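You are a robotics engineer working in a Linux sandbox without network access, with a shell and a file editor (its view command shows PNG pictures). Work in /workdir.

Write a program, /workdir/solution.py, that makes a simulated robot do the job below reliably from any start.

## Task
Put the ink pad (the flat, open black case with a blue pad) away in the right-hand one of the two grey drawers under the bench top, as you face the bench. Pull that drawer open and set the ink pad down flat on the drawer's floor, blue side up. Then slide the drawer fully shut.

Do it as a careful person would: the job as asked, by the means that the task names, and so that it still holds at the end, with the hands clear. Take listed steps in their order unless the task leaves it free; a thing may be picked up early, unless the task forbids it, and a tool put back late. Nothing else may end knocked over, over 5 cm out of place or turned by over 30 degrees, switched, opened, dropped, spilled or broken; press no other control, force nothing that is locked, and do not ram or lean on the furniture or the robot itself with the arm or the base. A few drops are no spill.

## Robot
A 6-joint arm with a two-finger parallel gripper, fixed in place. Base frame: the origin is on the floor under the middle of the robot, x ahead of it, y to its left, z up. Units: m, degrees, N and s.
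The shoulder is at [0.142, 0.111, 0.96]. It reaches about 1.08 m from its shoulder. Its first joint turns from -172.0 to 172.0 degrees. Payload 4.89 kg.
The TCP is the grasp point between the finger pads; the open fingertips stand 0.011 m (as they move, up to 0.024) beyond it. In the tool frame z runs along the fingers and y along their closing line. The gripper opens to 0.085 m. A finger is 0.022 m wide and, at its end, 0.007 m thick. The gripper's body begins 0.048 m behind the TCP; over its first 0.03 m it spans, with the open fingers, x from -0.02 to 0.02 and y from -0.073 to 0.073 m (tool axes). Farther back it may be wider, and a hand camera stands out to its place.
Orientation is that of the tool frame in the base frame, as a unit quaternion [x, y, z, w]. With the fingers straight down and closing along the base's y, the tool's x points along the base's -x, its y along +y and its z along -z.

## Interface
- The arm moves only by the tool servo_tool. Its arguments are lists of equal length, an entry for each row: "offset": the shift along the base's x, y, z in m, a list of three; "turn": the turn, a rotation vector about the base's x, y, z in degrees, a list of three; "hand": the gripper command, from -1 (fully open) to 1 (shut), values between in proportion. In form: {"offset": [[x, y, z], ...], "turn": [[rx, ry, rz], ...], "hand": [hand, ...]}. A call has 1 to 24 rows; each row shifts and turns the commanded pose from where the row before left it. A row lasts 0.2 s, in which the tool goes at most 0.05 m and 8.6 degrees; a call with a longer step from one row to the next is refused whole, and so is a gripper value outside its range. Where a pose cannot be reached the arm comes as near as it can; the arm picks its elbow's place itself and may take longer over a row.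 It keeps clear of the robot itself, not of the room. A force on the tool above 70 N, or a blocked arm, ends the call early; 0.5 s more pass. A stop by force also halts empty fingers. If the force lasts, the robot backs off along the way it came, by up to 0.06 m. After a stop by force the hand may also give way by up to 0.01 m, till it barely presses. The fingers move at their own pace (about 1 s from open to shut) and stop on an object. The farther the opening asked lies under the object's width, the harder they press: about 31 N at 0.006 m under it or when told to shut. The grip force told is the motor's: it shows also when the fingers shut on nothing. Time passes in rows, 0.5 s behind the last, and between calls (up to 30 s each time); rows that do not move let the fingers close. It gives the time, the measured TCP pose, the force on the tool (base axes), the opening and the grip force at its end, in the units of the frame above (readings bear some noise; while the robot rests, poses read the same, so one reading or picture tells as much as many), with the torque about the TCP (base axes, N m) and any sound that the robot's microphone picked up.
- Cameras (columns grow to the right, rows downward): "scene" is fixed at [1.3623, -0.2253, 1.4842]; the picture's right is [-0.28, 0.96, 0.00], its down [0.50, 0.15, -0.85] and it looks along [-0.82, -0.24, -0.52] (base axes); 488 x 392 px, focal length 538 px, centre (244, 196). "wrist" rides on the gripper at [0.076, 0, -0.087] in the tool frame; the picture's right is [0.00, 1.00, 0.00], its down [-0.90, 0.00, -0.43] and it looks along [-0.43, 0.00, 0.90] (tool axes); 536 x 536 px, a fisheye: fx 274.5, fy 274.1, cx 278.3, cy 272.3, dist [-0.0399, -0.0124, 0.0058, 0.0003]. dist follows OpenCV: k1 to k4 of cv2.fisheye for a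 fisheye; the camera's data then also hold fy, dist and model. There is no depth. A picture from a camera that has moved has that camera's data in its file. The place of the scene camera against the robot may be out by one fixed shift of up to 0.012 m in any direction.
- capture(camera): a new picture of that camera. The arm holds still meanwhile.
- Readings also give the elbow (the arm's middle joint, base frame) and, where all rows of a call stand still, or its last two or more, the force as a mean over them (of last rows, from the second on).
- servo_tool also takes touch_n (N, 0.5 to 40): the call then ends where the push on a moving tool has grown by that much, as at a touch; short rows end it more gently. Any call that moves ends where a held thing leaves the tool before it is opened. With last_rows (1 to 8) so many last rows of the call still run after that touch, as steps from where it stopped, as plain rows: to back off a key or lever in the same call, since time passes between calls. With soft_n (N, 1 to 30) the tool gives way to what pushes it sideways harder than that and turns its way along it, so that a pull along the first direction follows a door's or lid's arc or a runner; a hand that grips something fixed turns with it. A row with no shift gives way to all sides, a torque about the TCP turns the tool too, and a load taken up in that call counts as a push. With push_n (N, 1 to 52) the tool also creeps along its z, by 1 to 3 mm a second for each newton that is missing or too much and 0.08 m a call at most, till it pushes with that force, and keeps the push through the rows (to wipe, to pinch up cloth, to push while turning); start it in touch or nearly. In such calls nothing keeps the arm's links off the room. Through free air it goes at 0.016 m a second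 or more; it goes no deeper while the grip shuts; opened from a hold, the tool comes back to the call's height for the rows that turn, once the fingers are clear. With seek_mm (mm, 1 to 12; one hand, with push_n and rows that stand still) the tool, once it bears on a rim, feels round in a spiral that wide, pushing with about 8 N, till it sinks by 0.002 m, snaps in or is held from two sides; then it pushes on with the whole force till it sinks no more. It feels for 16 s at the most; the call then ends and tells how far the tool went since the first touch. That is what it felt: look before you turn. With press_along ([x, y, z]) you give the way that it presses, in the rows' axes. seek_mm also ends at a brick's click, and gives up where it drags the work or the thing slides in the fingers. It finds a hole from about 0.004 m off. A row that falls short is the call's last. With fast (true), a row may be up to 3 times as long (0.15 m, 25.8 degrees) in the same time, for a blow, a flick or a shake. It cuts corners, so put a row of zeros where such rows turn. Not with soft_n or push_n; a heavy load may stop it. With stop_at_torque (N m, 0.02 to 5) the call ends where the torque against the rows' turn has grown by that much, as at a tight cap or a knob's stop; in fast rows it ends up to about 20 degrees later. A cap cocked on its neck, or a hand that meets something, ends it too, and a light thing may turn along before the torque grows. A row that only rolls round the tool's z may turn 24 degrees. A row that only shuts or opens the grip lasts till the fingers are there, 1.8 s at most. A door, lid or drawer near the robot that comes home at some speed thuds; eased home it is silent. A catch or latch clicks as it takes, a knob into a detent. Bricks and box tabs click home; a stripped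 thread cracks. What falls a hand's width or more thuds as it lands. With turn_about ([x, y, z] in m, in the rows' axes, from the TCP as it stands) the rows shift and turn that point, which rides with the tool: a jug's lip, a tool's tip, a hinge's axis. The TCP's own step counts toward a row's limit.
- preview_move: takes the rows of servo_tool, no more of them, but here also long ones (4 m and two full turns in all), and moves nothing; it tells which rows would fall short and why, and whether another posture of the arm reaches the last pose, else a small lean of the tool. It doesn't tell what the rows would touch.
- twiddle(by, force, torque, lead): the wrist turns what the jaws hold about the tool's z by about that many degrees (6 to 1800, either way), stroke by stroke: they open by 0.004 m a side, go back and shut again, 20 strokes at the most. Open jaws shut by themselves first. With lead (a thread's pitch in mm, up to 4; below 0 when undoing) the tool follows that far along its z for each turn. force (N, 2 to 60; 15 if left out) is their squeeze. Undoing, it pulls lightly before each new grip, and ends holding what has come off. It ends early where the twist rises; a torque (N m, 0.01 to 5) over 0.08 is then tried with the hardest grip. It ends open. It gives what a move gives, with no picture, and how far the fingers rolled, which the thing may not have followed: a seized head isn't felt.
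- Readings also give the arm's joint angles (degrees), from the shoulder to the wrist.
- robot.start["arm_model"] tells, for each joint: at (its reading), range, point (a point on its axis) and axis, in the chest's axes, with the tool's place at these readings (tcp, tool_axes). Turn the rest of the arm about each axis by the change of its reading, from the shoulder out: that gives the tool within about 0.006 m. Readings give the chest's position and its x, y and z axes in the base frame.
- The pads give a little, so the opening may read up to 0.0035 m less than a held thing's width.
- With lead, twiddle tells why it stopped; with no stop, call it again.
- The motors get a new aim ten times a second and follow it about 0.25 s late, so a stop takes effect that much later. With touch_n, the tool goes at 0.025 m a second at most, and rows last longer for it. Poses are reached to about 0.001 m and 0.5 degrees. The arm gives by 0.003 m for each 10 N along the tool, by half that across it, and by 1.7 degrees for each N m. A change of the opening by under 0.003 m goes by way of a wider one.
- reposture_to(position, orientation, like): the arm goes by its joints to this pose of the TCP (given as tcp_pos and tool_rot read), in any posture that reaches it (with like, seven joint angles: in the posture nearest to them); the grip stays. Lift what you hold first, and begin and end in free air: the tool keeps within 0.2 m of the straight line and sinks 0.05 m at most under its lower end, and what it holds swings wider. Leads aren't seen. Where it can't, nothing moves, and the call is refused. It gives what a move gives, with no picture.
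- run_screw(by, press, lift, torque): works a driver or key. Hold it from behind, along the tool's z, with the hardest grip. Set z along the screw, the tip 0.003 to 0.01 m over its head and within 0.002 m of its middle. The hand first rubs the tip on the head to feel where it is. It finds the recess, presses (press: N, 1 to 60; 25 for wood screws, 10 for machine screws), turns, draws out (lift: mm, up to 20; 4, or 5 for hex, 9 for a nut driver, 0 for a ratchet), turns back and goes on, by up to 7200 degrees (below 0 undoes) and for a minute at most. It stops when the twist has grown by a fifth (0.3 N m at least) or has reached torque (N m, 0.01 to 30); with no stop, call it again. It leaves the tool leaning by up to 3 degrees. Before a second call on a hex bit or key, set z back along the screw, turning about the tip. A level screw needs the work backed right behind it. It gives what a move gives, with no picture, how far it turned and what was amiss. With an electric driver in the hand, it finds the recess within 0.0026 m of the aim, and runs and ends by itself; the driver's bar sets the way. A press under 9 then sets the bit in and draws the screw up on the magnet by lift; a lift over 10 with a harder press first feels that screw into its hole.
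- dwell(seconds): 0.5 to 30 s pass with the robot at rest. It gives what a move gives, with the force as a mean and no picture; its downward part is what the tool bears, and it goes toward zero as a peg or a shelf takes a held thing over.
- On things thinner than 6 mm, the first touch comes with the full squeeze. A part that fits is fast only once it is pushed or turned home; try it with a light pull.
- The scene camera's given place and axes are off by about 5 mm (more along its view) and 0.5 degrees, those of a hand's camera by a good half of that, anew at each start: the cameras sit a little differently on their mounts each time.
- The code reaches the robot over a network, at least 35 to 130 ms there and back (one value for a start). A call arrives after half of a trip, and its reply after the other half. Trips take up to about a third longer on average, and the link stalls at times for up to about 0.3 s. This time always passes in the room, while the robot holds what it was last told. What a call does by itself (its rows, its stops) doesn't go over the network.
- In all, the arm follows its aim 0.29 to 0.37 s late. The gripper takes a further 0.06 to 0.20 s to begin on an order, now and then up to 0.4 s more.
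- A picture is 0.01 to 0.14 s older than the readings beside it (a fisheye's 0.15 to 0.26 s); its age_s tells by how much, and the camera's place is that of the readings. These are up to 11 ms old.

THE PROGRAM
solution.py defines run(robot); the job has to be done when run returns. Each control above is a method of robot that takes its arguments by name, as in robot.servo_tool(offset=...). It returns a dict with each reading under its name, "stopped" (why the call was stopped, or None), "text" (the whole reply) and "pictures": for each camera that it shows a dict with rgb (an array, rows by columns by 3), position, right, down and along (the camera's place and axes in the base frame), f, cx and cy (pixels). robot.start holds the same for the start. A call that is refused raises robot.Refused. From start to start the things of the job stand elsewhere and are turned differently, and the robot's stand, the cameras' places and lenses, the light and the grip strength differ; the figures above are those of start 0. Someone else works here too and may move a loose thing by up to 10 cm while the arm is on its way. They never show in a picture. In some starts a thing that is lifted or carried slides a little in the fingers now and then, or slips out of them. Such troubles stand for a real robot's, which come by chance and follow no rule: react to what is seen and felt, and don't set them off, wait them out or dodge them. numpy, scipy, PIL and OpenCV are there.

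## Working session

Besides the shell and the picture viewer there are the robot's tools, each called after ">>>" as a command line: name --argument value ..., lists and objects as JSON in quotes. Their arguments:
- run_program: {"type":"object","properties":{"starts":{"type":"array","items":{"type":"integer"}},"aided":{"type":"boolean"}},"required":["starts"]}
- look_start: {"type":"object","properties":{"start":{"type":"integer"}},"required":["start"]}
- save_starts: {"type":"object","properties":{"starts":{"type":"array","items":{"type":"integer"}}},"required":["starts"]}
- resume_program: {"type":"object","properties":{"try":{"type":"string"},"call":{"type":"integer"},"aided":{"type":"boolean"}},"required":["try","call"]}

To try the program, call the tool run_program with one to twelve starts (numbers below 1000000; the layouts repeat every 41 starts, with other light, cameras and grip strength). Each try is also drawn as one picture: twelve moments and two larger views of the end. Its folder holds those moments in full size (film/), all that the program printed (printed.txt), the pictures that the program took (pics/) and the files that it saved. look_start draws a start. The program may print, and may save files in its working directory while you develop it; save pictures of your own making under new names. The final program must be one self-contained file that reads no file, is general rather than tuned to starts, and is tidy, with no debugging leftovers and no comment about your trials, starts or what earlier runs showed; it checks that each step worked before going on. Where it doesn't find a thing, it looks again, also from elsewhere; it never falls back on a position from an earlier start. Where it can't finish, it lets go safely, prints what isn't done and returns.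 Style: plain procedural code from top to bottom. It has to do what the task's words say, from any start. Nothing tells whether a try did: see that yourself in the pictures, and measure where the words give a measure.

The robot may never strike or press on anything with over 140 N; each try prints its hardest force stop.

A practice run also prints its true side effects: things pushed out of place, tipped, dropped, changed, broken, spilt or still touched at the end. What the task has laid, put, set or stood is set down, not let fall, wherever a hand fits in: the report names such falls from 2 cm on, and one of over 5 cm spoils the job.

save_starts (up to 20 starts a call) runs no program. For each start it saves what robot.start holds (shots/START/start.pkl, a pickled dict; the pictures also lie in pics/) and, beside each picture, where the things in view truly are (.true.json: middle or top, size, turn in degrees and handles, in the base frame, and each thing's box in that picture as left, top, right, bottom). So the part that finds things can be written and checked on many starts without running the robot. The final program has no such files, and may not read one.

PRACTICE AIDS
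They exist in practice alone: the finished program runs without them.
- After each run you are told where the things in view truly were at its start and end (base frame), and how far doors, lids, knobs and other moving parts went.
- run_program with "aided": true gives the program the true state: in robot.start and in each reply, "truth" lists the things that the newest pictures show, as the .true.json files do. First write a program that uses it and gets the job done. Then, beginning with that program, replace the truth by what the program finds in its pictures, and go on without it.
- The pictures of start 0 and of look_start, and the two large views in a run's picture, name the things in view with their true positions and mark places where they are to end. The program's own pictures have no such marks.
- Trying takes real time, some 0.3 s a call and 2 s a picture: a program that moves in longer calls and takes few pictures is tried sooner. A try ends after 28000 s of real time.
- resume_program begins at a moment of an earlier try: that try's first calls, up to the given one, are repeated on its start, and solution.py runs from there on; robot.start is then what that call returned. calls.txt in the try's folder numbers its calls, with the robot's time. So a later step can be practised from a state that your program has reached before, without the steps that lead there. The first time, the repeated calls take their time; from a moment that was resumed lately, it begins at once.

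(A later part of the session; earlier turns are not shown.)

```bash
cd /workdir && ls runs/018_start8 runs/018_start8/pics | head -50; cat runs/018_start8/trace.txt | cut -c1-260 | sed -n 15,60p; cat dev/trace.py; cat dev/sum.py
```

```text
runs/018_start8:
calls.txt
film
film.png
pics
printed.txt
solution.py
trace.txt

runs/018_start8/pics:
000_scene.json
000_scene.png
000_wrist.json
000_wrist.png
001_scene.json
001_scene.png
003_wrist.json
003_wrist.png
006_wrist.json
006_wrist.png
023_wrist.json
023_wrist.png
027_wrist.json
027_wrist.png
033_wrist.json
033_wrist.png
035_wrist.json
035_wrist.png
038_wrist.json
038_wrist.png
045_wrist.json
045_wrist.png
046_scene.json
046_scene.png
048_wrist.json
048_wrist.png
049_scene.json
049_scene.png
051_wrist.json
051_wrist.png
052_scene.json
052_scene.png
054_wrist.json
054_wrist.png
055_scene.json
055_scene.png
057_wrist.json
057_wrist.png
058_scene.json
058_scene.png
12 set_opening<release_handle t 27.7 [0.6085, 0.1885, 0.7331] F [-0.0, -0.2, -0.0] w 0.0452 J [27, 64, 108, 214, 153, -43]  
13 go<release_handle t 30.1 [0.5683, 0.2276, 0.7539] F [-0.0, -0.1, -0.1] w 0.0452 J [33, 59, 113, 202, 157, -31]  
14 set_opening<release_handle t 32.3 [0.5684, 0.2276, 0.7539] F [0.0, -0.1, 0.1] w 0.0854 J [33, 59, 113, 202, 157, -31]  
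15 preview every row is in reach
16 go<go_round t 35.7 [0.6119, 0.1819, 0.9304] F [-0.4, 0.5, 0.2] w 0.0854 J [4, 17, 102, 119, 89, -40]  
17 go<look_at t 39.7 [0.719, -0.2559, 1.0005] F [0.0, -0.4, 0.2] w 0.0854 J [-32, 25, 82, 117, 88, -11]  
18 look_at<search_pad PIC wrist TRUE blue [ 0.8124 -0.2749  0.858 ] lid [0.07 1.  ] tilt 0
   = see_pad namespace(centre=array([ 0.8119, -0.2736, 0.8645]), lid=array([0.0705, 0.9975, 0. ]), support=0.85, score=np.float64(0.5209987773891827)) (0.02s)
19 go<hover t 41.9 [0.8124, -0.2713, 0.9297] F [0.4, 0.0, 0.0] w 0.0854 J [-29, 45, 56, 102, 89, -25]  
20 go<hover t 43.7 [0.811, -0.2718, 0.9105] F [0.4, -0.1, -0.1] w 0.0854 J [-29, 46, 58, 105, 89, -25]  
21 hover<grip_pad PIC wrist TRUE blue [ 0.8124 -0.2749  0.858 ] lid [0.07 1.  ] tilt 0
   = see_pad namespace(centre=array([ 0.8123, -0.2738, 0.8645]), lid=array([0.0658, 0.9978, 0. ]), support=0.85, score=np.float64(0.5024404929954274)) (0.02s)
22 go<grip_pad t 45.8 [0.8131, -0.2713, 0.8858] F [0.1, 0.3, -0.2] w 0.0854 J [-29, 47, 59, 107, 90, -25]  
23 feel<grip_pad t 48.2 [0.8127, -0.2703, 0.8646] F [0.7, -0.3, 1.0] w 0.0854 J [-29, 48, 60, 109, 90, -25] stopped in row 10: the force on the tool changed by as much  
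24 grip_pad<stow_pad t 49.6 [0.8121, -0.2697, 0.8666] F [-0.6, 0.4, -0.5] w 0.0854 J [-29, 48, 61, 109, 90, -25]  
25 set_opening<grip_pad t 51.6 [0.8122, -0.2698, 0.8688] F [-0.4, 0.2, 3.1] w 0.0759 J [-29, 48, 61, 109, 90, -25]  
26 grip_pad<stow_pad PIC wrist TRUE blue [ 0.8134 -0.2729  0.858 ] lid [0.07 1.  ] tilt 0
   = see_pad namespace(centre=array([ 0.8122, -0.2714, 0.8645]), lid=array([0.0674, 0.9977, 0. ]), support=0.85, score=np.float64(0.4984992500669061)) (0.02s)
   = blue_area 27410.0 (0.01s)
   = choose_route 2 (0.03s)
27 carry_to<carry_pad t 53.0 [0.8121, -0.2698, 0.8867] F [0.5, 0.7, -1.3] w 0.0759 J [-29, 47, 59, 107, 90, -25]  
28 has_slid<carry_pad PIC wrist TRUE blue [ 0.8134 -0.2729  0.876 ] lid [0.07 1.  ] tilt 0
   = blue_area 27421.5 (0.01s)
   = has_slid False (0.03s)
29 carry_to<carry_pad t 55.5 [0.7963, -0.2043, 0.8863] F [0.1, -1.0, 0.3] w 0.0759 J [-25, 42, 68, 111, 90, 19]  
30 has_slid<carry_pad PIC wrist TRUE blue [ 0.7948 -0.2072  0.876 ] lid [0.71 0.71] tilt 0
   = blue_area 27418.0 (0.01s)
   = has_slid False (0.03s)
31 carry_to<<genexpr> t 58.1 [0.6886, -0.0466, 0.8844] F [0.6, 1.1, -0.6] w 0.0265 J [-16, 26, 96, 123, 90, 28] stopped in row 7: the held thing left the tool; the commande {'heard': 'thud'}
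32 go<leave_pad t 60.3 [0.6887, -0.0484, 0.9243] F [0.3, -0.0, 0.2] w 0.0 J [-16, 23, 94, 117, 89, 28]  
33 set_opening<leave_pad t 63.0 [0.6884, -0.0479, 0.9243] F [0.0, -0.0, -0.0] w 0.0847 J [-16, 23, 94, 117, 89, 28]  
   = carry_pad False (0.11s)
34 go<rise t 64.8 [0.6789, -0.0455, 0.9298] F [0.0, 0.0, 0.2] w 0.0847 J [-16, 22, 95, 117, 89, 28]  
35 go<look_at t 67.6 [0.5858, -0.0411, 0.9987] F [0.2, 0.0, -0.3] w 0.0847 J [-20, 1, 113, 124, 87, -16]  
36 look_at<search_pad PIC wrist TRUE blue [ 0.7865 -0.0664  0.661 ] lid [-0.91 -0.42] tilt 180
   = see_pad None (0.01s)
37 search_pad<stow_pad PIC scene TRUE blue [ 0.7865 -0.0664  0.661 ] lid [-0.91 -0.42] tilt 180
   = see_pad None (0.01s)
38 go<look_at t 69.9 [0.6531, 0.0357, 1.0012] F [0.4, 0.6, -0.1] w 0.0847 J [-10, 10, 102, 123, 87, -13]  
39 look_at<search_pad PIC wrist TRUE blue [ 0.7865 -0.0664  0.661 ] lid [-0.91 -0.42] tilt 180
   = see_pad None (0.01s)
40 search_pad<stow_pad PIC scene TRUE blue [ 0.7865 -0.0664  0.661 ] lid [-0.91 -0.42] tilt 180
   = see_pad None (0.01s)
41 go<look_at t 73.2 [0.771, -0.1861, 0.9996] F [0.3, -0.2, 0.3] w 0.0847 J [-25, 28, 77, 116, 88, -11]  
42 look_at<search_pad PIC wrist TRUE blue [ 0.7865 -0.0664  0.661 ] lid [-0.91 -0.42] tilt 180
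   = see_pad None (0.01s)


import sys as _sys, pickle as _pickle, time as _time
_LOG=[None]
def _log(*a):
    if _LOG[0] is None: _LOG[0]=open('trace.txt','w')
    print(*a,file=_LOG[0],flush=True)
def _callers():
    f=_sys._getframe(2); names=[]
    while f and len(names)<3:
        n=f.f_code.co_name
        if n not in ('send','move','look','w','<lambda>'): names.append(n)
        f=f.f_back
    return '<'.join(names[:2])
class _Proxy:
    def __init__(s,r): s.r=r; s.start=r.start; s.Refused=r.Refused; s.k=0
    def servo_tool(s,**kw):
        r=s.r.servo_tool(**kw); s.k+=1
        extra={k:v for k,v in r.items() if not k.startswith('stopped') and k not in ('mean force','text', 'clock', 'tcp_pos', 'tool_rot', 'contact_force', 'wrist_torque', 'width', 'gripper_force', 'joint angles', 'elbow', "joints allow a turn about the tool's z of", 'chest position', 'chest axes', 'truth', 'pictures')}
        _log(s.k,_callers(),'t',r['clock'],r['tcp_pos'],'F',np.round(r.get('mean force',r['contact_force']),1).tolist(),'w',r['width'],'J',[int(j) for i,j in enumerate(r['joint angles']) if i!=2],(r['stopped'] or '')[:60],str(extra)[:200] if extra else '')
        return r
    def preview_move(s,**kw):
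        r=s.r.preview_move(**kw); s.k+=1; _log(s.k,'preview',r['text'][:120]); return r
    def capture(s,**kw):
        r=s.r.capture(**kw); s.k+=1
        t={x['name']:x for x in r.get('truth',[])}.get('ink pad')
        tp=''
        if t:
            y=np.radians(t['yaw']); b=np.array([np.sin(y),-np.cos(y),0]); tp=f"TRUE blue {np.round(np.array(t['centre'])+0.037*b,4)} lid {np.round(-b[:2],2)} tilt {t['tilt']}"
        _log(s.k,_callers(),'PIC',kw['camera'],tp)
        return r
def _wrap(name):
    f=globals()[name]
    def w(*a,**k):
        t=_time.process_time(); r=f(*a,**k)
        with np.printoptions(precision=4,suppress=True): _log('   =',name,' '.join(str(r).split())[:230] if name!='choose_route' else len(r[0]),'(%.2fs)'%(_time.process_time()-t))
        return r
    globals()[name]=w
for _n in ('find_bench','camera_error','find_handle','see_pad','blue_area','has_slid','choose_shift','choose_fingertip','choose_route','carry_pad'): _wrap(_n)
_run=run
def run(robot): _run(_Proxy(robot))
import sys,glob,re,os
import numpy as np
for d in sorted(glob.glob(f'/workdir/runs/{sys.argv[1]}_*'),key=lambda s:int(s.split('start')[1])):
    L=open(d+'/trace.txt').read().split('\n'); ev=[]; last=None; true=None
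    for l in L:
        if 'TRUE' in l: true=l.split('TRUE')[1]
        if '= choose_shift' in l: ev.append('DRAG%.2f'%np.linalg.norm([float(x) for x in re.findall(r'-?\d+\.\d*',l.split(']')[0])]))
        if '= carry_pad' in l: ev.append('carry:'+l.split()[2])
        if '= see_pad None' in l: ev.append('none')
        if '= camera_error None' in l: ev.append('nocal')
        if 'heard' in l: ev.append(l.split()[1].split('<')[1]+':'+l.split("'heard': ")[1].strip("'}"))
        if 'out of reach' in l: ev.append('REACH@'+l.split()[0])
        if 'left the tool' in l: ev.append('LEFT@'+l.split()[0])
        if ' feel<grip_pad' in l: ev.append('z%.4f'%float(l.split('[')[1].split(']')[0].split(',')[2]))
        if 'set_opening<grip_pad' in l or 'set_opening<grip_handle' in l and float(l.split(' w ')[1].split()[0])<0.03: ev.append('w'+l.split(' w ')[1].split()[0])
        if ' feel<set_down' in l: ev.append('down%.4f/w%s'%(float(l.split('[')[1].split(']')[0].split(',')[2]),l.split(' w ')[1].split()[0]))
        if ' hover<' in l and 'PIC' in l: ev.append('h')
        if '= has_slid True' in l: ev.append('SLID')
    print(os.path.basename(d),' '.join(ev),'|',true or '')
```

View /workdir/runs/018_start8/film.png

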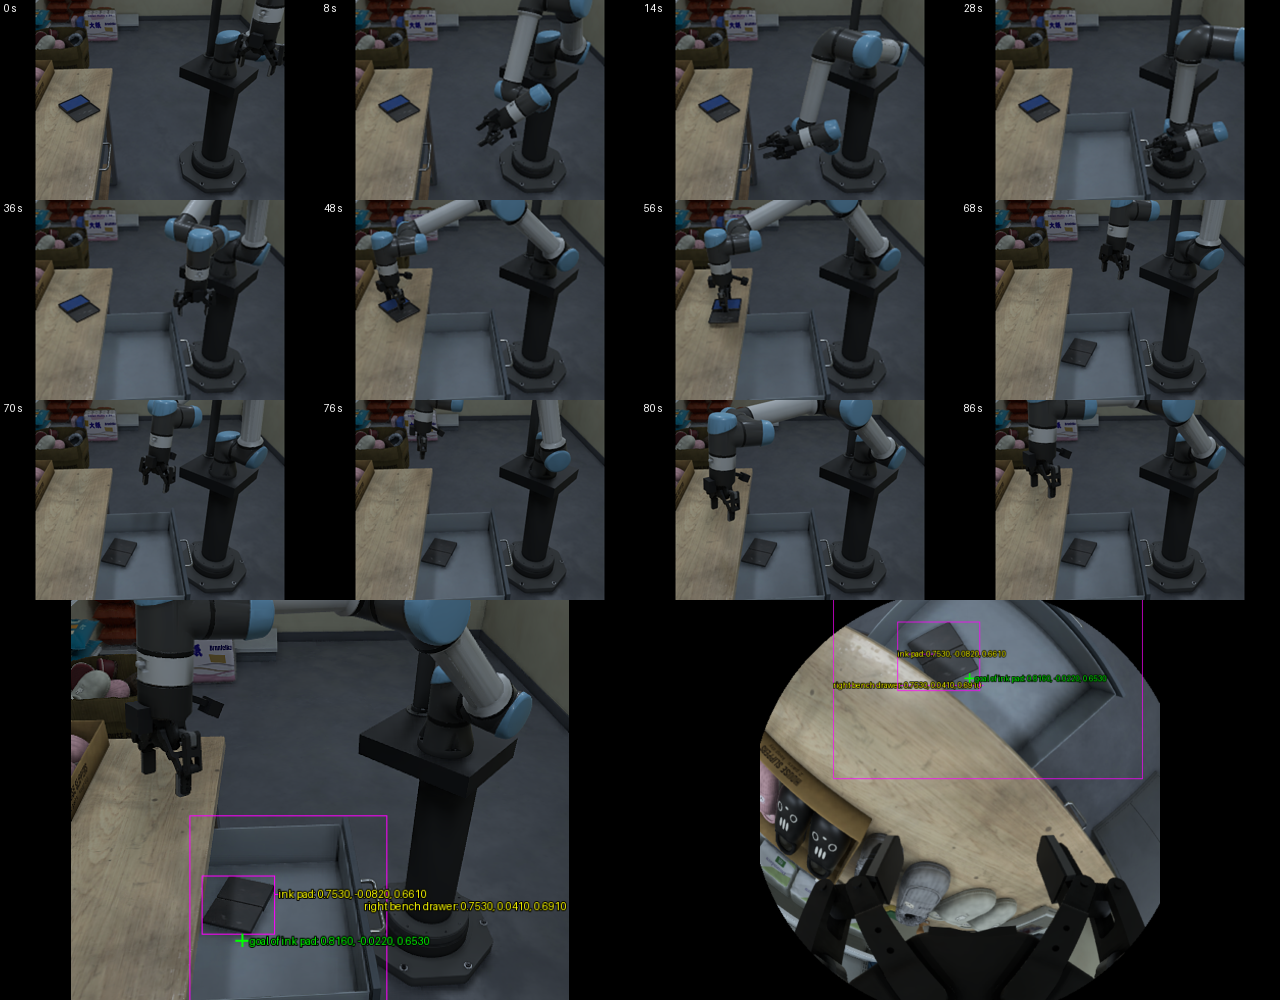

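>>> run_program --starts '[100,101,102,103,104,105,106,107,108,109,110,111]'

```text
start 100: the program ran to its end; ended at 128 s after 63 calls; force stops 0; side effects: none; picture: runs/019_start100/film.png
truly, at the start (base frame, m): right bench drawer middle [0.611, -0.872, 0.691], slid to 0.0 (shut 0.0, open 0.38); ink pad middle [0.534, -0.841, 0.858], turned -94.0 degrees
truly, at the end (base frame, m): right bench drawer middle [0.611, -0.872, 0.691], slid to -0.0 (shut 0.0, open 0.38)
truly, parts that move: right bench drawer slides from 0 (shut) to 380 (open) mm: 0 at the start, 0 to 318.6 on the way, -0 at the end
The ink pad lies in the right-hand drawer, and the drawer is shut.

start 101: the program ran to its end; ended at 130 s after 63 calls; force stops 0; side effects: none; picture: runs/019_start101/film.png
truly, at the start (base frame, m): right bench drawer middle [0.611, -0.822, 0.691], slid to 0.0 (shut 0.0, open 0.38); ink pad middle [0.607, -0.75, 0.858], turned -145.0 degrees
truly, at the end (base frame, m): right bench drawer middle [0.611, -0.822, 0.691], slid to 0.0 (shut 0.0, open 0.38)
truly, parts that move: right bench drawer slides from 0 (shut) to 380 (open) mm: 0 at the start, 0 to 319.6 on the way, 0 at the end
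The ink pad lies in the right-hand drawer, and the drawer is shut.

start 102: the program ran to its end; ended at 107 s after 51 calls; force stops 0; side effects: none; picture: runs/019_start102/film.png
truly, at the start (base frame, m): right bench drawer middle [0.561, -0.823, 0.691], slid to 0.0 (shut 0.0, open 0.38); ink pad middle [0.488, -0.797, 0.858], turned -118.0 degrees
truly, at the end (base frame, m): right bench drawer middle [0.561, -0.823, 0.691], slid to 0.0 (shut 0.0, open 0.38)
truly, parts that move: right bench drawer slides from 0 (shut) to 380 (open) mm: 0 at the start, 0 to 318.9 on the way, 0 at the end
The ink pad lies in the right-hand drawer, and the drawer is shut.

start 103: the program ran to its end; ended at 106 s after 50 calls; force stops 0; side effects: none; picture: runs/019_start103/film.png
truly, at the start (base frame, m): right bench drawer middle [0.661, -0.822, 0.691], slid to 0.0 (shut 0.0, open 0.38); ink pad middle [0.527, -0.773, 0.858], turned -138.0 degrees
truly, at the end (base frame, m): right bench drawer middle [0.661, -0.822, 0.691], slid to -0.0 (shut 0.0, open 0.38)
truly, parts that move: right bench drawer slides from 0 (shut) to 380 (open) mm: 0 at the start, 0 to 319.6 on the way, -0 at the end
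The ink pad lies in the right-hand drawer, and the drawer is shut.

start 104: the program ran to its end; ended at 129 s after 63 calls; force stops 0; side effects: none; picture: runs/019_start104/film.png
truly, at the start (base frame, m): right bench drawer middle [0.661, -0.822, 0.691], slid to 0.0 (shut 0.0, open 0.38); ink pad middle [0.552, -0.779, 0.858], turned -36.0 degrees
truly, at the end (base frame, m): right bench drawer middle [0.661, -0.822, 0.691], slid to -0.0 (shut 0.0, open 0.38)
truly, parts that move: right bench drawer slides from 0 (shut) to 380 (open) mm: 0 at the start, 0 to 320 on the way, -0 at the end
The ink pad lies in the right-hand drawer, and the drawer is shut.

start 105: the program ran to its end; ended at 100 s after 50 calls; force stops 0; side effects: none; picture: runs/019_start105/film.png
truly, at the start (base frame, m): right bench drawer middle [1.049, -0.185, 0.691], slid to 0.0 (shut 0.0, open 0.38); ink pad middle [0.943, -0.229, 0.858], turned 179.0 degrees
truly, at the end (base frame, m): right bench drawer middle [1.049, -0.185, 0.691], slid to -0.0 (shut 0.0, open 0.38)
truly, parts that move: right bench drawer slides from 0 (shut) to 380 (open) mm: 0 at the start, 0 to 319.5 on the way, -0 at the end
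The ink pad lies in the right-hand drawer, and the drawer is shut.

start 106: the program ran to its end; ended at 104 s after 51 calls; force stops 0; side effects: none; picture: runs/019_start106/film.png
truly, at the start (base frame, m): right bench drawer middle [0.561, -0.772, 0.691], slid to 0.0 (shut 0.0, open 0.38); ink pad middle [0.473, -0.758, 0.858], turned -94.0 degrees
truly, at the end (base frame, m): right bench drawer middle [0.561, -0.772, 0.691], slid to 0.0 (shut 0.0, open 0.38)
truly, parts that move: right bench drawer slides from 0 (shut) to 380 (open) mm: 0 at the start, 0 to 318.8 on the way, 0 at the end
The ink pad lies in the right-hand drawer, and the drawer is shut.

start 107: the program ran to its end; ended at 124 s after 61 calls; force stops 0; side effects: none; picture: runs/019_start107/film.png
truly, at the start (base frame, m): right bench drawer middle [0.661, -0.822, 0.691], slid to 0.0 (shut 0.0, open 0.38); ink pad middle [0.532, -0.813, 0.858], turned 114.0 degrees
truly, at the end (base frame, m): right bench drawer middle [0.661, -0.822, 0.691], slid to -0.0 (shut 0.0, open 0.38)
truly, parts that move: right bench drawer slides from 0 (shut) to 380 (open) mm: 0 at the start, 0 to 318.6 on the way, -0 at the end
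The ink pad lies in the right-hand drawer, and the drawer is shut.

start 108: the program ran to its end; ended at 105 s after 52 calls; force stops 0; side effects: none; picture: runs/019_start108/film.png
truly, at the start (base frame, m): right bench drawer middle [0.611, -0.772, 0.691], slid to 0.0 (shut 0.0, open 0.38); ink pad middle [0.574, -0.672, 0.858], turned -110.0 degrees
truly, at the end (base frame, m): right bench drawer middle [0.611, -0.772, 0.691], slid to 0.0 (shut 0.0, open 0.38)
truly, parts that move: right bench drawer slides from 0 (shut) to 380 (open) mm: 0 at the start, 0 to 318.1 on the way, 0 at the end
The ink pad lies in the right-hand drawer, and the drawer is shut.

start 109: the program ran to its end; ended at 124 s after 61 calls; force stops 0; side effects: none; picture: runs/019_start109/film.png
truly, at the start (base frame, m): right bench drawer middle [1.085, -0.149, 0.691], slid to 0.0 (shut 0.0, open 0.38); ink pad middle [1.025, -0.182, 0.858], turned 136.0 degrees
truly, at the end (base frame, m): right bench drawer middle [1.085, -0.149, 0.691], slid to 0.0 (shut 0.0, open 0.38)
truly, parts that move: right bench drawer slides from 0 (shut) to 380 (open) mm: 0 at the start, 0 to 319.1 on the way, 0 at the end
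The ink pad lies in the right-hand drawer, and the drawer is shut.

start 110: the program ran to its end; ended at 105 s after 52 calls; force stops 0; side effects: none; picture: runs/019_start110/film.png
truly, at the start (base frame, m): right bench drawer middle [1.049, -0.114, 0.691], slid to 0.0 (shut 0.0, open 0.38); ink pad middle [0.94, -0.198, 0.858], turned -159.0 degrees
truly, at the end (base frame, m): right bench drawer middle [1.049, -0.114, 0.691], slid to 0.0 (shut 0.0, open 0.38)
truly, parts that move: right bench drawer slides from 0 (shut) to 380 (open) mm: 0 at the start, 0 to 319.6 on the way, 0 at the end
The ink pad lies in the right-hand drawer, and the drawer is shut.

start 111: the program ran to its end; ended at 110 s after 52 calls; force stops 0; side effects: none; picture: runs/019_start111/film.png
truly, at the start (base frame, m): right bench drawer middle [0.611, -0.772, 0.691], slid to 0.0 (shut 0.0, open 0.38); ink pad middle [0.561, -0.657, 0.858], turned 7.0 degrees
truly, at the end (base frame, m): right bench drawer middle [0.611, -0.772, 0.691], slid to 0.0 (shut 0.0, open 0.38)
truly, parts that move: right bench drawer slides from 0 (shut) to 380 (open) mm: 0 at the start, 0 to 319.7 on the way, 0 at the end
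The ink pad lies in the right-hand drawer, and the drawer is shut.
```

```bash
cd /workdir && python3 dev/sum.py 019; cat dev/e7.py; cat dev/b.sh; ls dev
```

```text
019_start100 w0.0096 DRAG0.08 h h z0.8652 w0.0757 down0.6716/w0.0757 carry:True w0.0098 | 
019_start101 w0.0096 DRAG0.04 h h z0.8650 w0.0763 down0.6717/w0.0763 carry:True w0.0098 | 
019_start102 w0.0096 h z0.8643 w0.0762 down0.6713/w0.0762 carry:True w0.0095 | 
019_start103 w0.0097 h z0.8646 w0.0759 down0.6713/w0.0759 carry:True w0.0096 | 
019_start104 w0.0098 DRAG0.07 h h z0.8648 w0.0762 down0.6714/w0.0762 carry:True w0.0097 | 
019_start105 w0.0095 h z0.8653 w0.076 down0.6720/w0.076 carry:True w0.0098 shut_drawer:thud | 
019_start106 w0.0094 h z0.8648 w0.0764 down0.6799/w0.0724 carry:True w0.0095 | 
019_start107 w0.0096 DRAG0.10 h h z0.8652 w0.0758 down0.6717/w0.0758 carry:True w0.0096 | 
019_start108 w0.0097 h z0.8643 w0.076 down0.6714/w0.076 carry:True w0.0095 | 
019_start109 w0.0098 DRAG0.14 h h z0.8647 w0.0759 down0.6715/w0.0759 carry:True w0.0098 | 
019_start110 w0.0095 h z0.8646 w0.076 down0.6716/w0.076 carry:True w0.0098 | 
019_start111 w0.0095 h z0.8647 w0.076 down0.6718/w0.076 carry:True w0.0097 | 

_carry_to=carry_to; _done=[False]
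def carry_to(job,p,rot,speed):
    if p[2]<0.75 and not _done[0]:
        _done[0]=True
        move(job,at_height(p,0.79),rot,speed); set_opening(job,FULL_OPENING); return False
    return _carry_to(job,p,rot,speed)
#!/bin/bash
cd /workdir; cat src/*.py dev/trace.py "$@" > solution.py; python3 -c "import ast;ast.parse(open('solution.py').read())"
acc.py
b.sh
c1.py
common.py
e1.py
e2.py
e3.py
e4.py
e5.py
e6.py
e7.py
f1.py
geo.py
k1.py
kin.py
lib0.py
m1.py
m2.py
m3.py
m_scene_0.png
m_scene_12.png
m_scene_24.png
m_scene_36.png
m_wrist_0.png
m_wrist_12.png
m_wrist_24.png
m_wrist_36.png
mont.py
sum.py
t1.py
t2.py
t3.py
t4.py
t5.py
tab.py
trace.py
v.png
v1.py
```

>>> run_program --starts '[112,113,114,116,117,118,119,120,121,122,123,124]'

```text
start 112: the program ran to its end; ended at 138 s after 68 calls; force stops 0; side effects: none; picture: runs/020_start112/film.png
truly, at the start (base frame, m): right bench drawer middle [1.049, -0.185, 0.691], slid to 0.0 (shut 0.0, open 0.38); ink pad middle [1.036, -0.171, 0.858], turned -40.0 degrees
truly, at the end (base frame, m): right bench drawer middle [1.049, -0.185, 0.691], slid to 0.0 (shut 0.0, open 0.38)
truly, parts that move: right bench drawer slides from 0 (shut) to 380 (open) mm: 0 at the start, 0 to 319.7 on the way, 0 at the end
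The ink pad lies in the right-hand drawer, and the drawer is shut.

start 113: the program ran to its end; ended at 129 s after 62 calls; force stops 0; side effects: none; picture: runs/020_start113/film.png
truly, at the start (base frame, m): right bench drawer middle [0.611, -0.822, 0.691], slid to 0.0 (shut 0.0, open 0.38); ink pad middle [0.551, -0.812, 0.858], turned -116.0 degrees
truly, at the end (base frame, m): right bench drawer middle [0.611, -0.822, 0.691], slid to 0.0 (shut 0.0, open 0.38)
truly, parts that move: right bench drawer slides from 0 (shut) to 380 (open) mm: 0 at the start, 0 to 318.6 on the way, 0 at the end
The ink pad lies in the right-hand drawer, and the drawer is shut.

start 114: the program ran to its end; ended at 116 s after 57 calls; force stops 0; side effects: none; picture: runs/020_start114/film.png
truly, at the start (base frame, m): right bench drawer middle [0.561, -0.822, 0.691], slid to 0.0 (shut 0.0, open 0.38); ink pad middle [0.367, -0.816, 0.858], turned 127.0 degrees
truly, at the end (base frame, m): right bench drawer middle [0.561, -0.822, 0.691], slid to 0.0 (shut 0.0, open 0.38)
truly, parts that move: right bench drawer slides from 0 (shut) to 380 (open) mm: 0 at the start, 0 to 319 on the way, 0 at the end
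The ink pad lies in the right-hand drawer, and the drawer is shut.

start 116: the program ran to its end; ended at 107 s after 53 calls; force stops 0; side effects: none; picture: runs/020_start116/film.png
truly, at the start (base frame, m): right bench drawer middle [1.014, -0.361, 0.691], slid to 0.0 (shut 0.0, open 0.38); ink pad middle [0.872, -0.333, 0.858], turned -152.0 degrees
truly, at the end (base frame, m): right bench drawer middle [1.014, -0.361, 0.691], slid to -0.0 (shut 0.0, open 0.38)
truly, parts that move: right bench drawer slides from 0 (shut) to 380 (open) mm: 0 at the start, 0 to 318.3 on the way, -0 at the end
The ink pad lies in the right-hand drawer, and the drawer is shut.

start 117: the program ran to its end; ended at 116 s after 58 calls; force stops 0; side effects: none; picture: runs/020_start117/film.png
truly, at the start (base frame, m): right bench drawer middle [0.611, -0.822, 0.691], slid to 0.0 (shut 0.0, open 0.38); ink pad middle [0.423, -0.754, 0.858], turned 138.0 degrees
truly, at the end (base frame, m): right bench drawer middle [0.611, -0.822, 0.691], slid to -0.0 (shut 0.0, open 0.38)
truly, parts that move: right bench drawer slides from 0 (shut) to 380 (open) mm: 0 at the start, 0 to 319.2 on the way, -0 at the end
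The ink pad lies in the right-hand drawer, and the drawer is shut.

start 118: the program ran to its end; ended at 102 s after 52 calls; force stops 0; side effects: none; picture: runs/020_start118/film.png
truly, at the start (base frame, m): right bench drawer middle [1.014, -0.149, 0.691], slid to 0.0 (shut 0.0, open 0.38); ink pad middle [0.93, -0.202, 0.858], turned -152.0 degrees
truly, at the end (base frame, m): right bench drawer middle [1.014, -0.149, 0.691], slid to 0.0 (shut 0.0, open 0.38)
truly, parts that move: right bench drawer slides from 0 (shut) to 380 (open) mm: 0 at the start, 0 to 319.2 on the way, 0 at the end
The ink pad lies in the right-hand drawer, and the drawer is shut.

start 119: the program ran to its end; ended at 112 s after 54 calls; force stops 0; side effects: none; picture: runs/020_start119/film.png
truly, at the start (base frame, m): right bench drawer middle [0.661, -0.872, 0.691], slid to 0.0 (shut 0.0, open 0.38); ink pad middle [0.48, -0.816, 0.858], turned 151.0 degrees
truly, at the end (base frame, m): right bench drawer middle [0.661, -0.872, 0.691], slid to 0.0 (shut 0.0, open 0.38)
truly, parts that move: right bench drawer slides from 0 (shut) to 380 (open) mm: 0 at the start, 0 to 318.7 on the way, 0 at the end
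The ink pad lies in the right-hand drawer, and the drawer is shut.

start 120: the program ran to its end; ended at 99 s after 50 calls; force stops 0; side effects: none; picture: runs/020_start120/film.png
truly, at the start (base frame, m): right bench drawer middle [0.943, -0.22, 0.691], slid to 0.0 (shut 0.0, open 0.38); ink pad middle [0.849, -0.268, 0.858], turned -52.0 degrees
truly, at the end (base frame, m): right bench drawer middle [0.943, -0.22, 0.691], slid to 0.0 (shut 0.0, open 0.38)
truly, parts that move: right bench drawer slides from 0 (shut) to 380 (open) mm: 0 at the start, 0 to 319.7 on the way, 0 at the end
The ink pad lies in the right-hand drawer, and the drawer is shut.

start 121: the program ran to its end; ended at 104 s after 50 calls; force stops 0; side effects: none; picture: runs/020_start121/film.png
truly, at the start (base frame, m): right bench drawer middle [0.611, -0.822, 0.691], slid to 0.0 (shut 0.0, open 0.38); ink pad middle [0.458, -0.754, 0.858], turned 53.0 degrees
truly, at the end (base frame, m): right bench drawer middle [0.611, -0.822, 0.691], slid to 0.0 (shut 0.0, open 0.38)
truly, parts that move: right bench drawer slides from 0 (shut) to 380 (open) mm: 0 at the start, 0 to 318.7 on the way, 0 at the end
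The ink pad lies in the right-hand drawer, and the drawer is shut.

start 122: the program ran to its end; ended at 132 s after 63 calls; force stops 0; side effects: none; picture: runs/020_start122/film.png
truly, at the start (base frame, m): right bench drawer middle [0.661, -0.872, 0.691], slid to 0.0 (shut 0.0, open 0.38); ink pad middle [0.518, -0.851, 0.858], turned 176.0 degrees
truly, at the end (base frame, m): right bench drawer middle [0.661, -0.872, 0.691], slid to -0.0 (shut 0.0, open 0.38)
truly, parts that move: right bench drawer slides from 0 (shut) to 380 (open) mm: 0 at the start, 0 to 320.4 on the way, -0 at the end
The ink pad lies in the right-hand drawer, and the drawer is shut.

start 123: the program ran to its end; ended at 159 s after 81 calls; force stops 0; side effects: none; picture: runs/020_start123/film.png
truly, at the start (base frame, m): right bench drawer middle [0.611, -0.872, 0.691], slid to 0.0 (shut 0.0, open 0.38); ink pad middle [0.52, -0.8, 0.858], turned 9.0 degrees
truly, at the end (base frame, m): right bench drawer middle [0.611, -0.872, 0.691], slid to 0.0 (shut 0.0, open 0.38)
truly, parts that move: right bench drawer slides from 0 (shut) to 380 (open) mm: 0 at the start, 0 to 318.4 on the way, 0 at the end
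The ink pad slid in the fingers and is set down for a new grip.
The ink pad lies in the right-hand drawer, and the drawer is shut.

start 124: the program ran to its end; ended at 152 s after 76 calls; force stops 0; side effects: none; picture: runs/020_start124/film.png
truly, at the start (base frame, m): right bench drawer middle [0.661, -0.822, 0.691], slid to 0.0 (shut 0.0, open 0.38); ink pad middle [0.514, -0.771, 0.858], turned -1.0 degrees
truly, at the end (base frame, m): right bench drawer middle [0.661, -0.822, 0.691], slid to 0.0 (shut 0.0, open 0.38)
truly, parts that move: right bench drawer slides from 0 (shut) to 380 (open) mm: 0 at the start, 0 to 319.2 on the way, 0 at the end
The ink pad slipped out of the fingers.
The ink pad lies in the right-hand drawer, and the drawer is shut.
```

```bash
cd /workdir && cat > dev/e8.py <<'EOF'

# practice only: blind scene camera for find_bench, first handle estimate wrong, handle lost once while shutting
_ov=overviews
def overviews(job):
    for pic in _ov(job):
        if 'dist' in pic: yield pic
_fh=find_handle; _n=[0]
def find_handle(job,front,out,w):
    h=_fh(job,front,out,w); _n[0]+=1
    return h+np.array([0,0,0.03]) if _n[0]==1 else h
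_sd=shut_drawer
def shut_drawer(job,drawer):
    drawer.travel+=0.04
    return _sd(job,drawer)
EOF
dev/b.sh dev/e8.py
```

```text
(no output)
```

>>> run_program --starts '[0,8,23,33,19,27]' --aided true

```text
start 0: the program ran to its end; ended at 228 s after 123 calls; force stops 0; side effects: none; picture: runs/021_start0/film.png
truly, at the start (base frame, m): right bench drawer middle [0.611, -0.873, 0.691], slid to 0.0 (shut 0.0, open 0.38); ink pad middle [0.52, -0.8, 0.858], turned 9.0 degrees
truly, at the end (base frame, m): right bench drawer middle [0.611, -0.873, 0.691], slid to 0.0 (shut 0.0, open 0.38)
truly, parts that move: right bench drawer slides from 0 (shut) to 380 (open) mm: 0 at the start, 0 to 318.6 on the way, 0 at the end
The ink pad slid in the fingers and is set down for a new grip.
The ink pad slipped out of the fingers.
The ink pad lies in the right-hand drawer, and the drawer is shut.

start 8: the program ran to its end; ended at 212 s after 111 calls; force stops 0; side effects: none; picture: runs/021_start8/film.png
truly, at the start (base frame, m): right bench drawer middle [0.979, -0.184, 0.691], slid to 0.0 (shut 0.0, open 0.38); ink pad middle [0.815, -0.238, 0.858], turned -4.0 degrees
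truly, at the end (base frame, m): right bench drawer middle [0.979, -0.184, 0.691], slid to -0.0 (shut 0.0, open 0.38)
truly, parts that move: right bench drawer slides from 0 (shut) to 380 (open) mm: 0 at the start, 0 to 320 on the way, -0 at the end
The ink pad slid in the fingers and is set down for a new grip.
The ink pad slipped out of the fingers.
The ink pad lies in the right-hand drawer, and the drawer is shut.

start 23: the program ran to its end; ended at 155 s after 77 calls; force stops 0; side effects: none; picture: runs/021_start23/film.png
truly, at the start (base frame, m): right bench drawer middle [1.049, -0.184, 0.691], slid to 0.0 (shut 0.0, open 0.38); ink pad middle [0.943, -0.229, 0.858], turned 179.0 degrees
truly, at the end (base frame, m): right bench drawer middle [1.049, -0.184, 0.691], slid to -0.0 (shut 0.0, open 0.38)
truly, parts that move: right bench drawer slides from 0 (shut) to 380 (open) mm: 0 at the start, 0 to 321.6 on the way, -0 at the end
The ink pad lies in the right-hand drawer, and the drawer is shut.

start 33: the program ran to its end; ended at 167 s after 100 calls; force stops 0; side effects: none; picture: runs/021_start33/film.png
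truly, at the start (base frame, m): right bench drawer middle [0.622, -0.589, 0.691], slid to 0.0 (shut 0.0, open 0.38); ink pad middle [0.567, -0.618, 0.858], turned -145.0 degrees
truly, at the end (base frame, m): right bench drawer middle [0.341, -0.589, 0.691], slid to 0.2814 (shut 0.0, open 0.38); ink pad middle [0.353, -0.619, 0.661], turned 180.0 degrees; right bench drawer inside top [0.429, -0.589, 0.653], turned -90.0 degrees
truly, parts that move: right bench drawer slides from 0 (shut) to 380 (open) mm: 0 at the start, 0 to 318 on the way, 281.4 at the end
Not done: shut the drawer (the fingers didn't get hold of the drawer's handle again).

start 19: the program ran to its end; ended at 181 s after 89 calls; force stops 0; side effects: none; picture: runs/021_start19/film.png
truly, at the start (base frame, m): right bench drawer middle [0.611, -0.823, 0.691], slid to 0.0 (shut 0.0, open 0.38); ink pad middle [0.607, -0.75, 0.858], turned -145.0 degrees
truly, at the end (base frame, m): right bench drawer middle [0.611, -0.823, 0.691], slid to -0.0 (shut 0.0, open 0.38)
truly, parts that move: right bench drawer slides from 0 (shut) to 380 (open) mm: 0 at the start, 0 to 318.7 on the way, -0 at the end
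The ink pad lies in the right-hand drawer, and the drawer is shut.

start 27: the program ran to its end; ended at 136 s after 79 calls; force stops 0; side effects: ink pad tipped; ink pad was dropped, not set down; ink pad was let fall 20 cm into its place; picture: runs/021_start27/film.png
truly, at the start (base frame, m): right bench drawer middle [1.085, -0.149, 0.691], slid to 0.0 (shut 0.0, open 0.38); ink pad middle [1.025, -0.182, 0.858], turned 136.0 degrees
truly, at the end (base frame, m): right bench drawer middle [0.859, 0.076, 0.691], slid to 0.3189 (shut 0.0, open 0.38); ink pad middle [0.773, -0.037, 0.661], turned -59.0 degrees; right bench drawer inside top [0.922, 0.014, 0.653], turned -135.0 degrees
truly, parts that move: right bench drawer slides from 0 (shut) to 380 (open) mm: 0 at the start, 0 to 319 on the way, 318.9 at the end
The ink pad slipped out of the fingers.
Not done: set the ink pad down in it, shut the drawer (the ink pad wasn't seen lying blue side up on the bench or in the drawer).
```

```bash
cd /workdir && python3 dev/sum.py 021; grep -n "" runs/021_start33/trace.txt | cut -c1-200 | tail -52; grep -B6 -A1 "left the tool" runs/021_start27/trace.txt | cut -c1-220
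```

```text
021_start0 w0.0096 DRAG0.13 h h z0.8646 w0.0758 SLID down0.8777/w0.0727 carry:False h z0.8648 w0.0761 LEFT@74 LEFT@75 carry:False h z0.8647 w0.0759 down0.6805/w0.0728 carry:True w0.0 w0.0096 |  blue [ 0.577 -0.571  0.661] lid [-1.  0.] tilt 0
021_start8 w0.0098 h z0.8649 w0.076 SLID down0.8767/w0.0723 carry:False h z0.8647 w0.076 LEFT@62 carry:False h z0.8646 w0.0758 down0.6718/w0.0758 carry:True w0.0002 w0.0094 |  blue [ 0.6858 -0.0472  0.661 ] lid [0.71 0.71] tilt 0
021_start19 w0.0096 DRAG0.04 h h z0.8646 w0.0761 down0.6716/w0.0761 carry:True w0.0001 w0.0094 |  blue [ 0.57   -0.4804  0.661 ] lid [ 1.   -0.02] tilt 0
021_start23 w0.0096 h z0.8654 w0.0761 down0.6727/w0.0761 carry:True w0.0 w0.0095 |  blue [0.8132 0.0032 0.661 ] lid [-0.71 -0.71] tilt 0
021_start27 w0.0093 DRAG0.14 h none DRAG0.13 h h z0.8647 w0.0757 :thud LEFT@60 carry:False none none none none none none none none none none |  blue [ 0.7413 -0.0561  0.661 ] lid [0.86 0.52] tilt 180
021_start33 w0.0099 h z0.8643 w0.0758 down0.6710/w0.0758 carry:True w0.0001 REACH@68 REACH@70 REACH@72 REACH@74 REACH@76 REACH@78 REACH@80 REACH@82 REACH@91 REACH@93 |  blue [ 0.353 -0.582  0.661] lid [-0. -1.] tilt 0
65:52 go<leave_pad t 97.6 [0.3177, -0.5842, 0.7124] F [-0.0, -0.2, 0.6] w 0.0853 J [-78, 43, 100, 144, 90, -78]  
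66:   = carry_pad True (0.13s)
67:53 go<rise t 100.3 [0.3177, -0.5824, 0.9309] F [-0.0, 0.5, 0.1] w 0.0853 J [-78, 23, 93, 117, 90, -78]  
68:54 go<look_at t 103.6 [0.2787, -0.4934, 0.9971] F [-0.3, 0.2, 0.2] w 0.0853 J [-81, 3, 111, 124, 87, -15]  
69:55 look_at<search_pad PIC wrist TRUE blue [ 0.32  -0.582  0.661] lid [-0. -1.] tilt 0
70:   = see_pad namespace(centre=array([ 0.3185, -0.5824, 0.6689]), lid=array([-0.015 , -0.9999, -0. ]), support=np.float64(0.6544338612059935), score=np.float64(0.5391236075464281)) (0.02s)
71:56 go<shut_drawer t 106.6 [0.057, -0.5906, 0.9305] F [-0.4, -0.2, -0.1] w 0.0853 J [-103, 18, 101, 119, 89, -13]  
72:57 set_opening<grip_handle t 108.7 [0.0571, -0.5906, 0.9305] F [-0.0, -0.1, -0.0] w 0.045 J [-103, 18, 101, 119, 89, -13]  
73:58 preview would fall short: row 2, 3 (row 2: the arm would meet the robot's body; short by 0.155 m and 58.0 degrees; another postu
74:59 preview every row is in reach
75:60 go<go_round t 110.9 [0.0589, -0.7096, 0.9311] F [0.1, -0.4, -0.1] w 0.045 J [-101, 33, 78, 111, 89, -10]  
76:61 go<go_round t 114.2 [-0.0061, -0.7109, 0.754] F [0.2, 0.2, 0.0] w 0.045 J [-122, 63, 62, 70, 37, -61]  
77:62 go<go_round t 116.5 [-0.0026, -0.5899, 0.7558] F [-0.1, 0.5, -0.1] w 0.045 J [-128, 51, 87, 80, 41, -65]  
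78:63 grip_handle<shut_drawer t 120.3 [0.0545, -0.5897, 0.7352] F [0.0, -0.0, 0.1] w 0.045 J [-123, 52, 92, 87, 38, -63]  
79:64 set_opening<grip_handle t 122.4 [0.0544, -0.5896, 0.7352] F [0.0, -0.1, -0.1] w 0.0001 J [-123, 52, 92, 87, 38, -63]  
80:65 set_opening<release_handle t 124.5 [0.0545, -0.5896, 0.7352] F [-0.1, 0.0, 0.1] w 0.0453 J [-123, 52, 92, 87, 38, -63]  
81:66 go<release_handle t 126.6 [-0.0022, -0.5892, 0.7533] F [-0.1, -0.3, 0.0] w 0.0453 J [-128, 52, 87, 79, 41, -66]  
82:67 set_opening<release_handle t 128.9 [-0.0021, -0.5892, 0.7533] F [-0.0, 0.1, -0.0] w 0.085 J [-128, 52, 87, 79, 41, -66]  
83:68 go<look_from t 130.2 [-0.0243, -0.59, 0.7936] F [0.3, -0.2, 0.6] w 0.085 J [-127, 48, 83, 77, 49, -75]  {'out of reach, approached as far as the arm can': "row 3 (row 3: the arm would meet the r
84:69 look_from<find_handle PIC wrist TRUE blue [ 0.32  -0.582  0.661] lid [-0. -1.] tilt 0
85:70 go<look_from t 131.4 [-0.0243, -0.59, 0.7934] F [0.3, -0.1, 0.4] w 0.085 J [-127, 48, 83, 77, 49, -75]  {'out of reach, approached as far as the arm can': "row 1 (row 1: the arm would meet the r
86:71 look_from<find_handle PIC wrist TRUE blue [ 0.32  -0.582  0.661] lid [-0. -1.] tilt 0
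87:72 go<look_from t 132.7 [-0.0252, -0.5913, 0.7953] F [0.7, 0.3, -0.6] w 0.085 J [-127, 48, 83, 77, 49, -75]  {'out of reach, approached as far as the arm can': "row 1 (row 1: the arm would meet the
88:73 look_from<find_handle PIC wrist TRUE blue [ 0.32  -0.582  0.661] lid [-0. -1.] tilt 0
89:74 go<look_from t 133.9 [-0.0252, -0.5912, 0.7952] F [0.1, -0.4, 0.4] w 0.085 J [-127, 48, 83, 77, 49, -75]  {'out of reach, approached as far as the arm can': "row 1 (row 1: the arm would meet the
90:75 look_from<find_handle PIC wrist TRUE blue [ 0.32  -0.582  0.661] lid [-0. -1.] tilt 0
91:76 go<look_from t 135.0 [-0.0252, -0.5912, 0.7952] F [0.4, 0.6, 0.9] w 0.085 J [-127, 48, 83, 77, 49, -75]  {'out of reach, approached as far as the arm can': "row 1 (row 1: the arm would meet the 
92:77 look_from<find_handle PIC wrist TRUE blue [ 0.32  -0.582  0.661] lid [-0. -1.] tilt 0
93:78 go<look_from t 136.2 [-0.0252, -0.5912, 0.7952] F [-0.1, 0.2, 1.0] w 0.085 J [-127, 48, 83, 77, 49, -75]  {'out of reach, approached as far as the arm can': "row 1 (row 1: the arm would meet the
94:79 look_from<find_handle PIC wrist TRUE blue [ 0.32  -0.582  0.661] lid [-0. -1.] tilt 0
95:80 go<look_from t 137.5 [-0.0252, -0.5912, 0.7952] F [-1.2, 0.0, 0.0] w 0.085 J [-127, 48, 83, 77, 49, -75]  {'out of reach, approached as far as the arm can': "row 1 (row 1: the arm would meet the
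96:81 look_from<find_handle PIC wrist TRUE blue [ 0.32  -0.582  0.661] lid [-0. -1.] tilt 0
97:82 go<look_from t 138.7 [-0.0252, -0.5912, 0.7952] F [-0.3, -0.9, 0.4] w 0.085 J [-127, 48, 83, 77, 49, -75]  {'out of reach, approached as far as the arm can': "row 1 (row 1: the arm would meet th
98:83 look_from<find_handle PIC wrist TRUE blue [ 0.32  -0.582  0.661] lid [-0. -1.] tilt 0
99:   = find_handle [ 0.1903 -0.614 0.6951] (0.74s)
100:84 set_opening<grip_handle t 141.0 [-0.0252, -0.5912, 0.7952] F [-0.0, -0.1, 0.1] w 0.0452 J [-127, 48, 83, 77, 49, -75]  
101:85 preview every row is in reach
102:86 go<go_round t 143.3 [0.1236, -0.5915, 0.7554] F [-0.4, -0.5, 0.3] w 0.0452 J [-118, 48, 97, 93, 33, -57]  
103:87 grip_handle<regrip_handle t 144.7 [0.1278, -0.591, 0.7536] F [-0.6, -0.1, -0.4] w 0.0452 J [-117, 48, 97, 94, 33, -57] stopped in row 4: the force on the tool changed by as much a 
104:88 set_opening<release_handle t 146.2 [0.128, -0.5909, 0.7543] F [-0.3, 0.2, 0.1] w 0.0452 J [-117, 48, 97, 94, 33, -57]  
105:89 go<release_handle t 148.3 [0.0722, -0.5888, 0.7747] F [0.1, 0.3, -0.2] w 0.0452 J [-122, 47, 94, 85, 37, -62]  
106:90 set_opening<release_handle t 150.4 [0.0722, -0.5888, 0.7746] F [-0.0, -0.1, -0.1] w 0.0853 J [-122, 47, 94, 85, 37, -62]  
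107:91 go<look_from t 151.7 [0.0894, -0.5887, 0.8048] F [-0.3, 0.3, 0.7] w 0.0853 J [-119, 42, 94, 87, 41, -67]  {'out of reach, approached as far as the arm can': "row 3 (row 3: the arm would meet th
108:92 look_from<find_handle PIC wrist TRUE blue [ 0.353 -0.582  0.661] lid [-0. -1.] tilt 0
109:93 go<look_from t 153.0 [0.0894, -0.5887, 0.8047] F [0.4, 0.3, -1.1] w 0.0853 J [-119, 42, 94, 87, 41, -67]  {'out of reach, approached as far as the arm can': "row 1 (row 1: the arm would meet th
110:94 look_from<find_handle PIC wrist TRUE blue [ 0.353 -0.582  0.661] lid [-0. -1.] tilt 0
111:95 go<look_from t 157.0 [0.2528, -0.7404, 1.0003] F [0.0, -0.4, 0.1] w 0.0853 J [-92, 36, 65, 100, 68, -92]  
112:96 look_from<find_handle PIC wrist TRUE blue [ 0.353 -0.582  0.661] lid [-0. -1.] tilt 0
113:97 go<look_from t 161.3 [0.2185, -0.2923, 0.9984] F [-0.4, 0.8, -0.1] w 0.0853 J [-103, -29, 134, 98, 68, -104]  
114:98 look_from<find_handle PIC wrist TRUE blue [ 0.353 -0.582  0.661] lid [-0. -1.] tilt 0
115:99 set_opening<let_go t 163.2 [0.2185, -0.2924, 0.9984] F [-0.1, -0.0, -0.2] w 0.0853 J [-103, -29, 134, 98, 68, -104]  
116:100 feel<let_go t 167.1 [0.1884, -0.2917, 1.073] F [-0.3, 0.4, 0.1] w 0.0853 J [-109, -32, 123, 83, 69, -111]  
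   = blue_area 27048.0 (0.01s)
   = has_slid False (0.03s)
58 carry_to<carry_pad t 109.0 [0.9489, -0.1193, 0.8853] F [0.2, 0.0, -1.5] w 0.0757 J [-16, 68, 20, 88, 90, 28]  
59 has_slid<carry_pad PIC wrist TRUE blue [ 0.9512 -0.1178  0.875 ] lid [-0.71 -0.71] tilt 0
   = blue_area 27224.5 (0.01s)
   = has_slid False (0.02s)
60 carry_to<<genexpr> t 111.4 [0.846, 0.0376, 0.8871] F [-0.4, 0.3, 0.9] w 0.0 J [-7, 45, 63, 109, 90, 38] stopped in row 7: the held thing left the tool; the commande {'heard': 'thud'}
61 go<leave_pad t 113.5 [0.8459, 0.0379, 0.9267] F [-0.0, 0.1, 0.0] w 0.0 J [-7, 43, 60, 104, 90, 38]  
```

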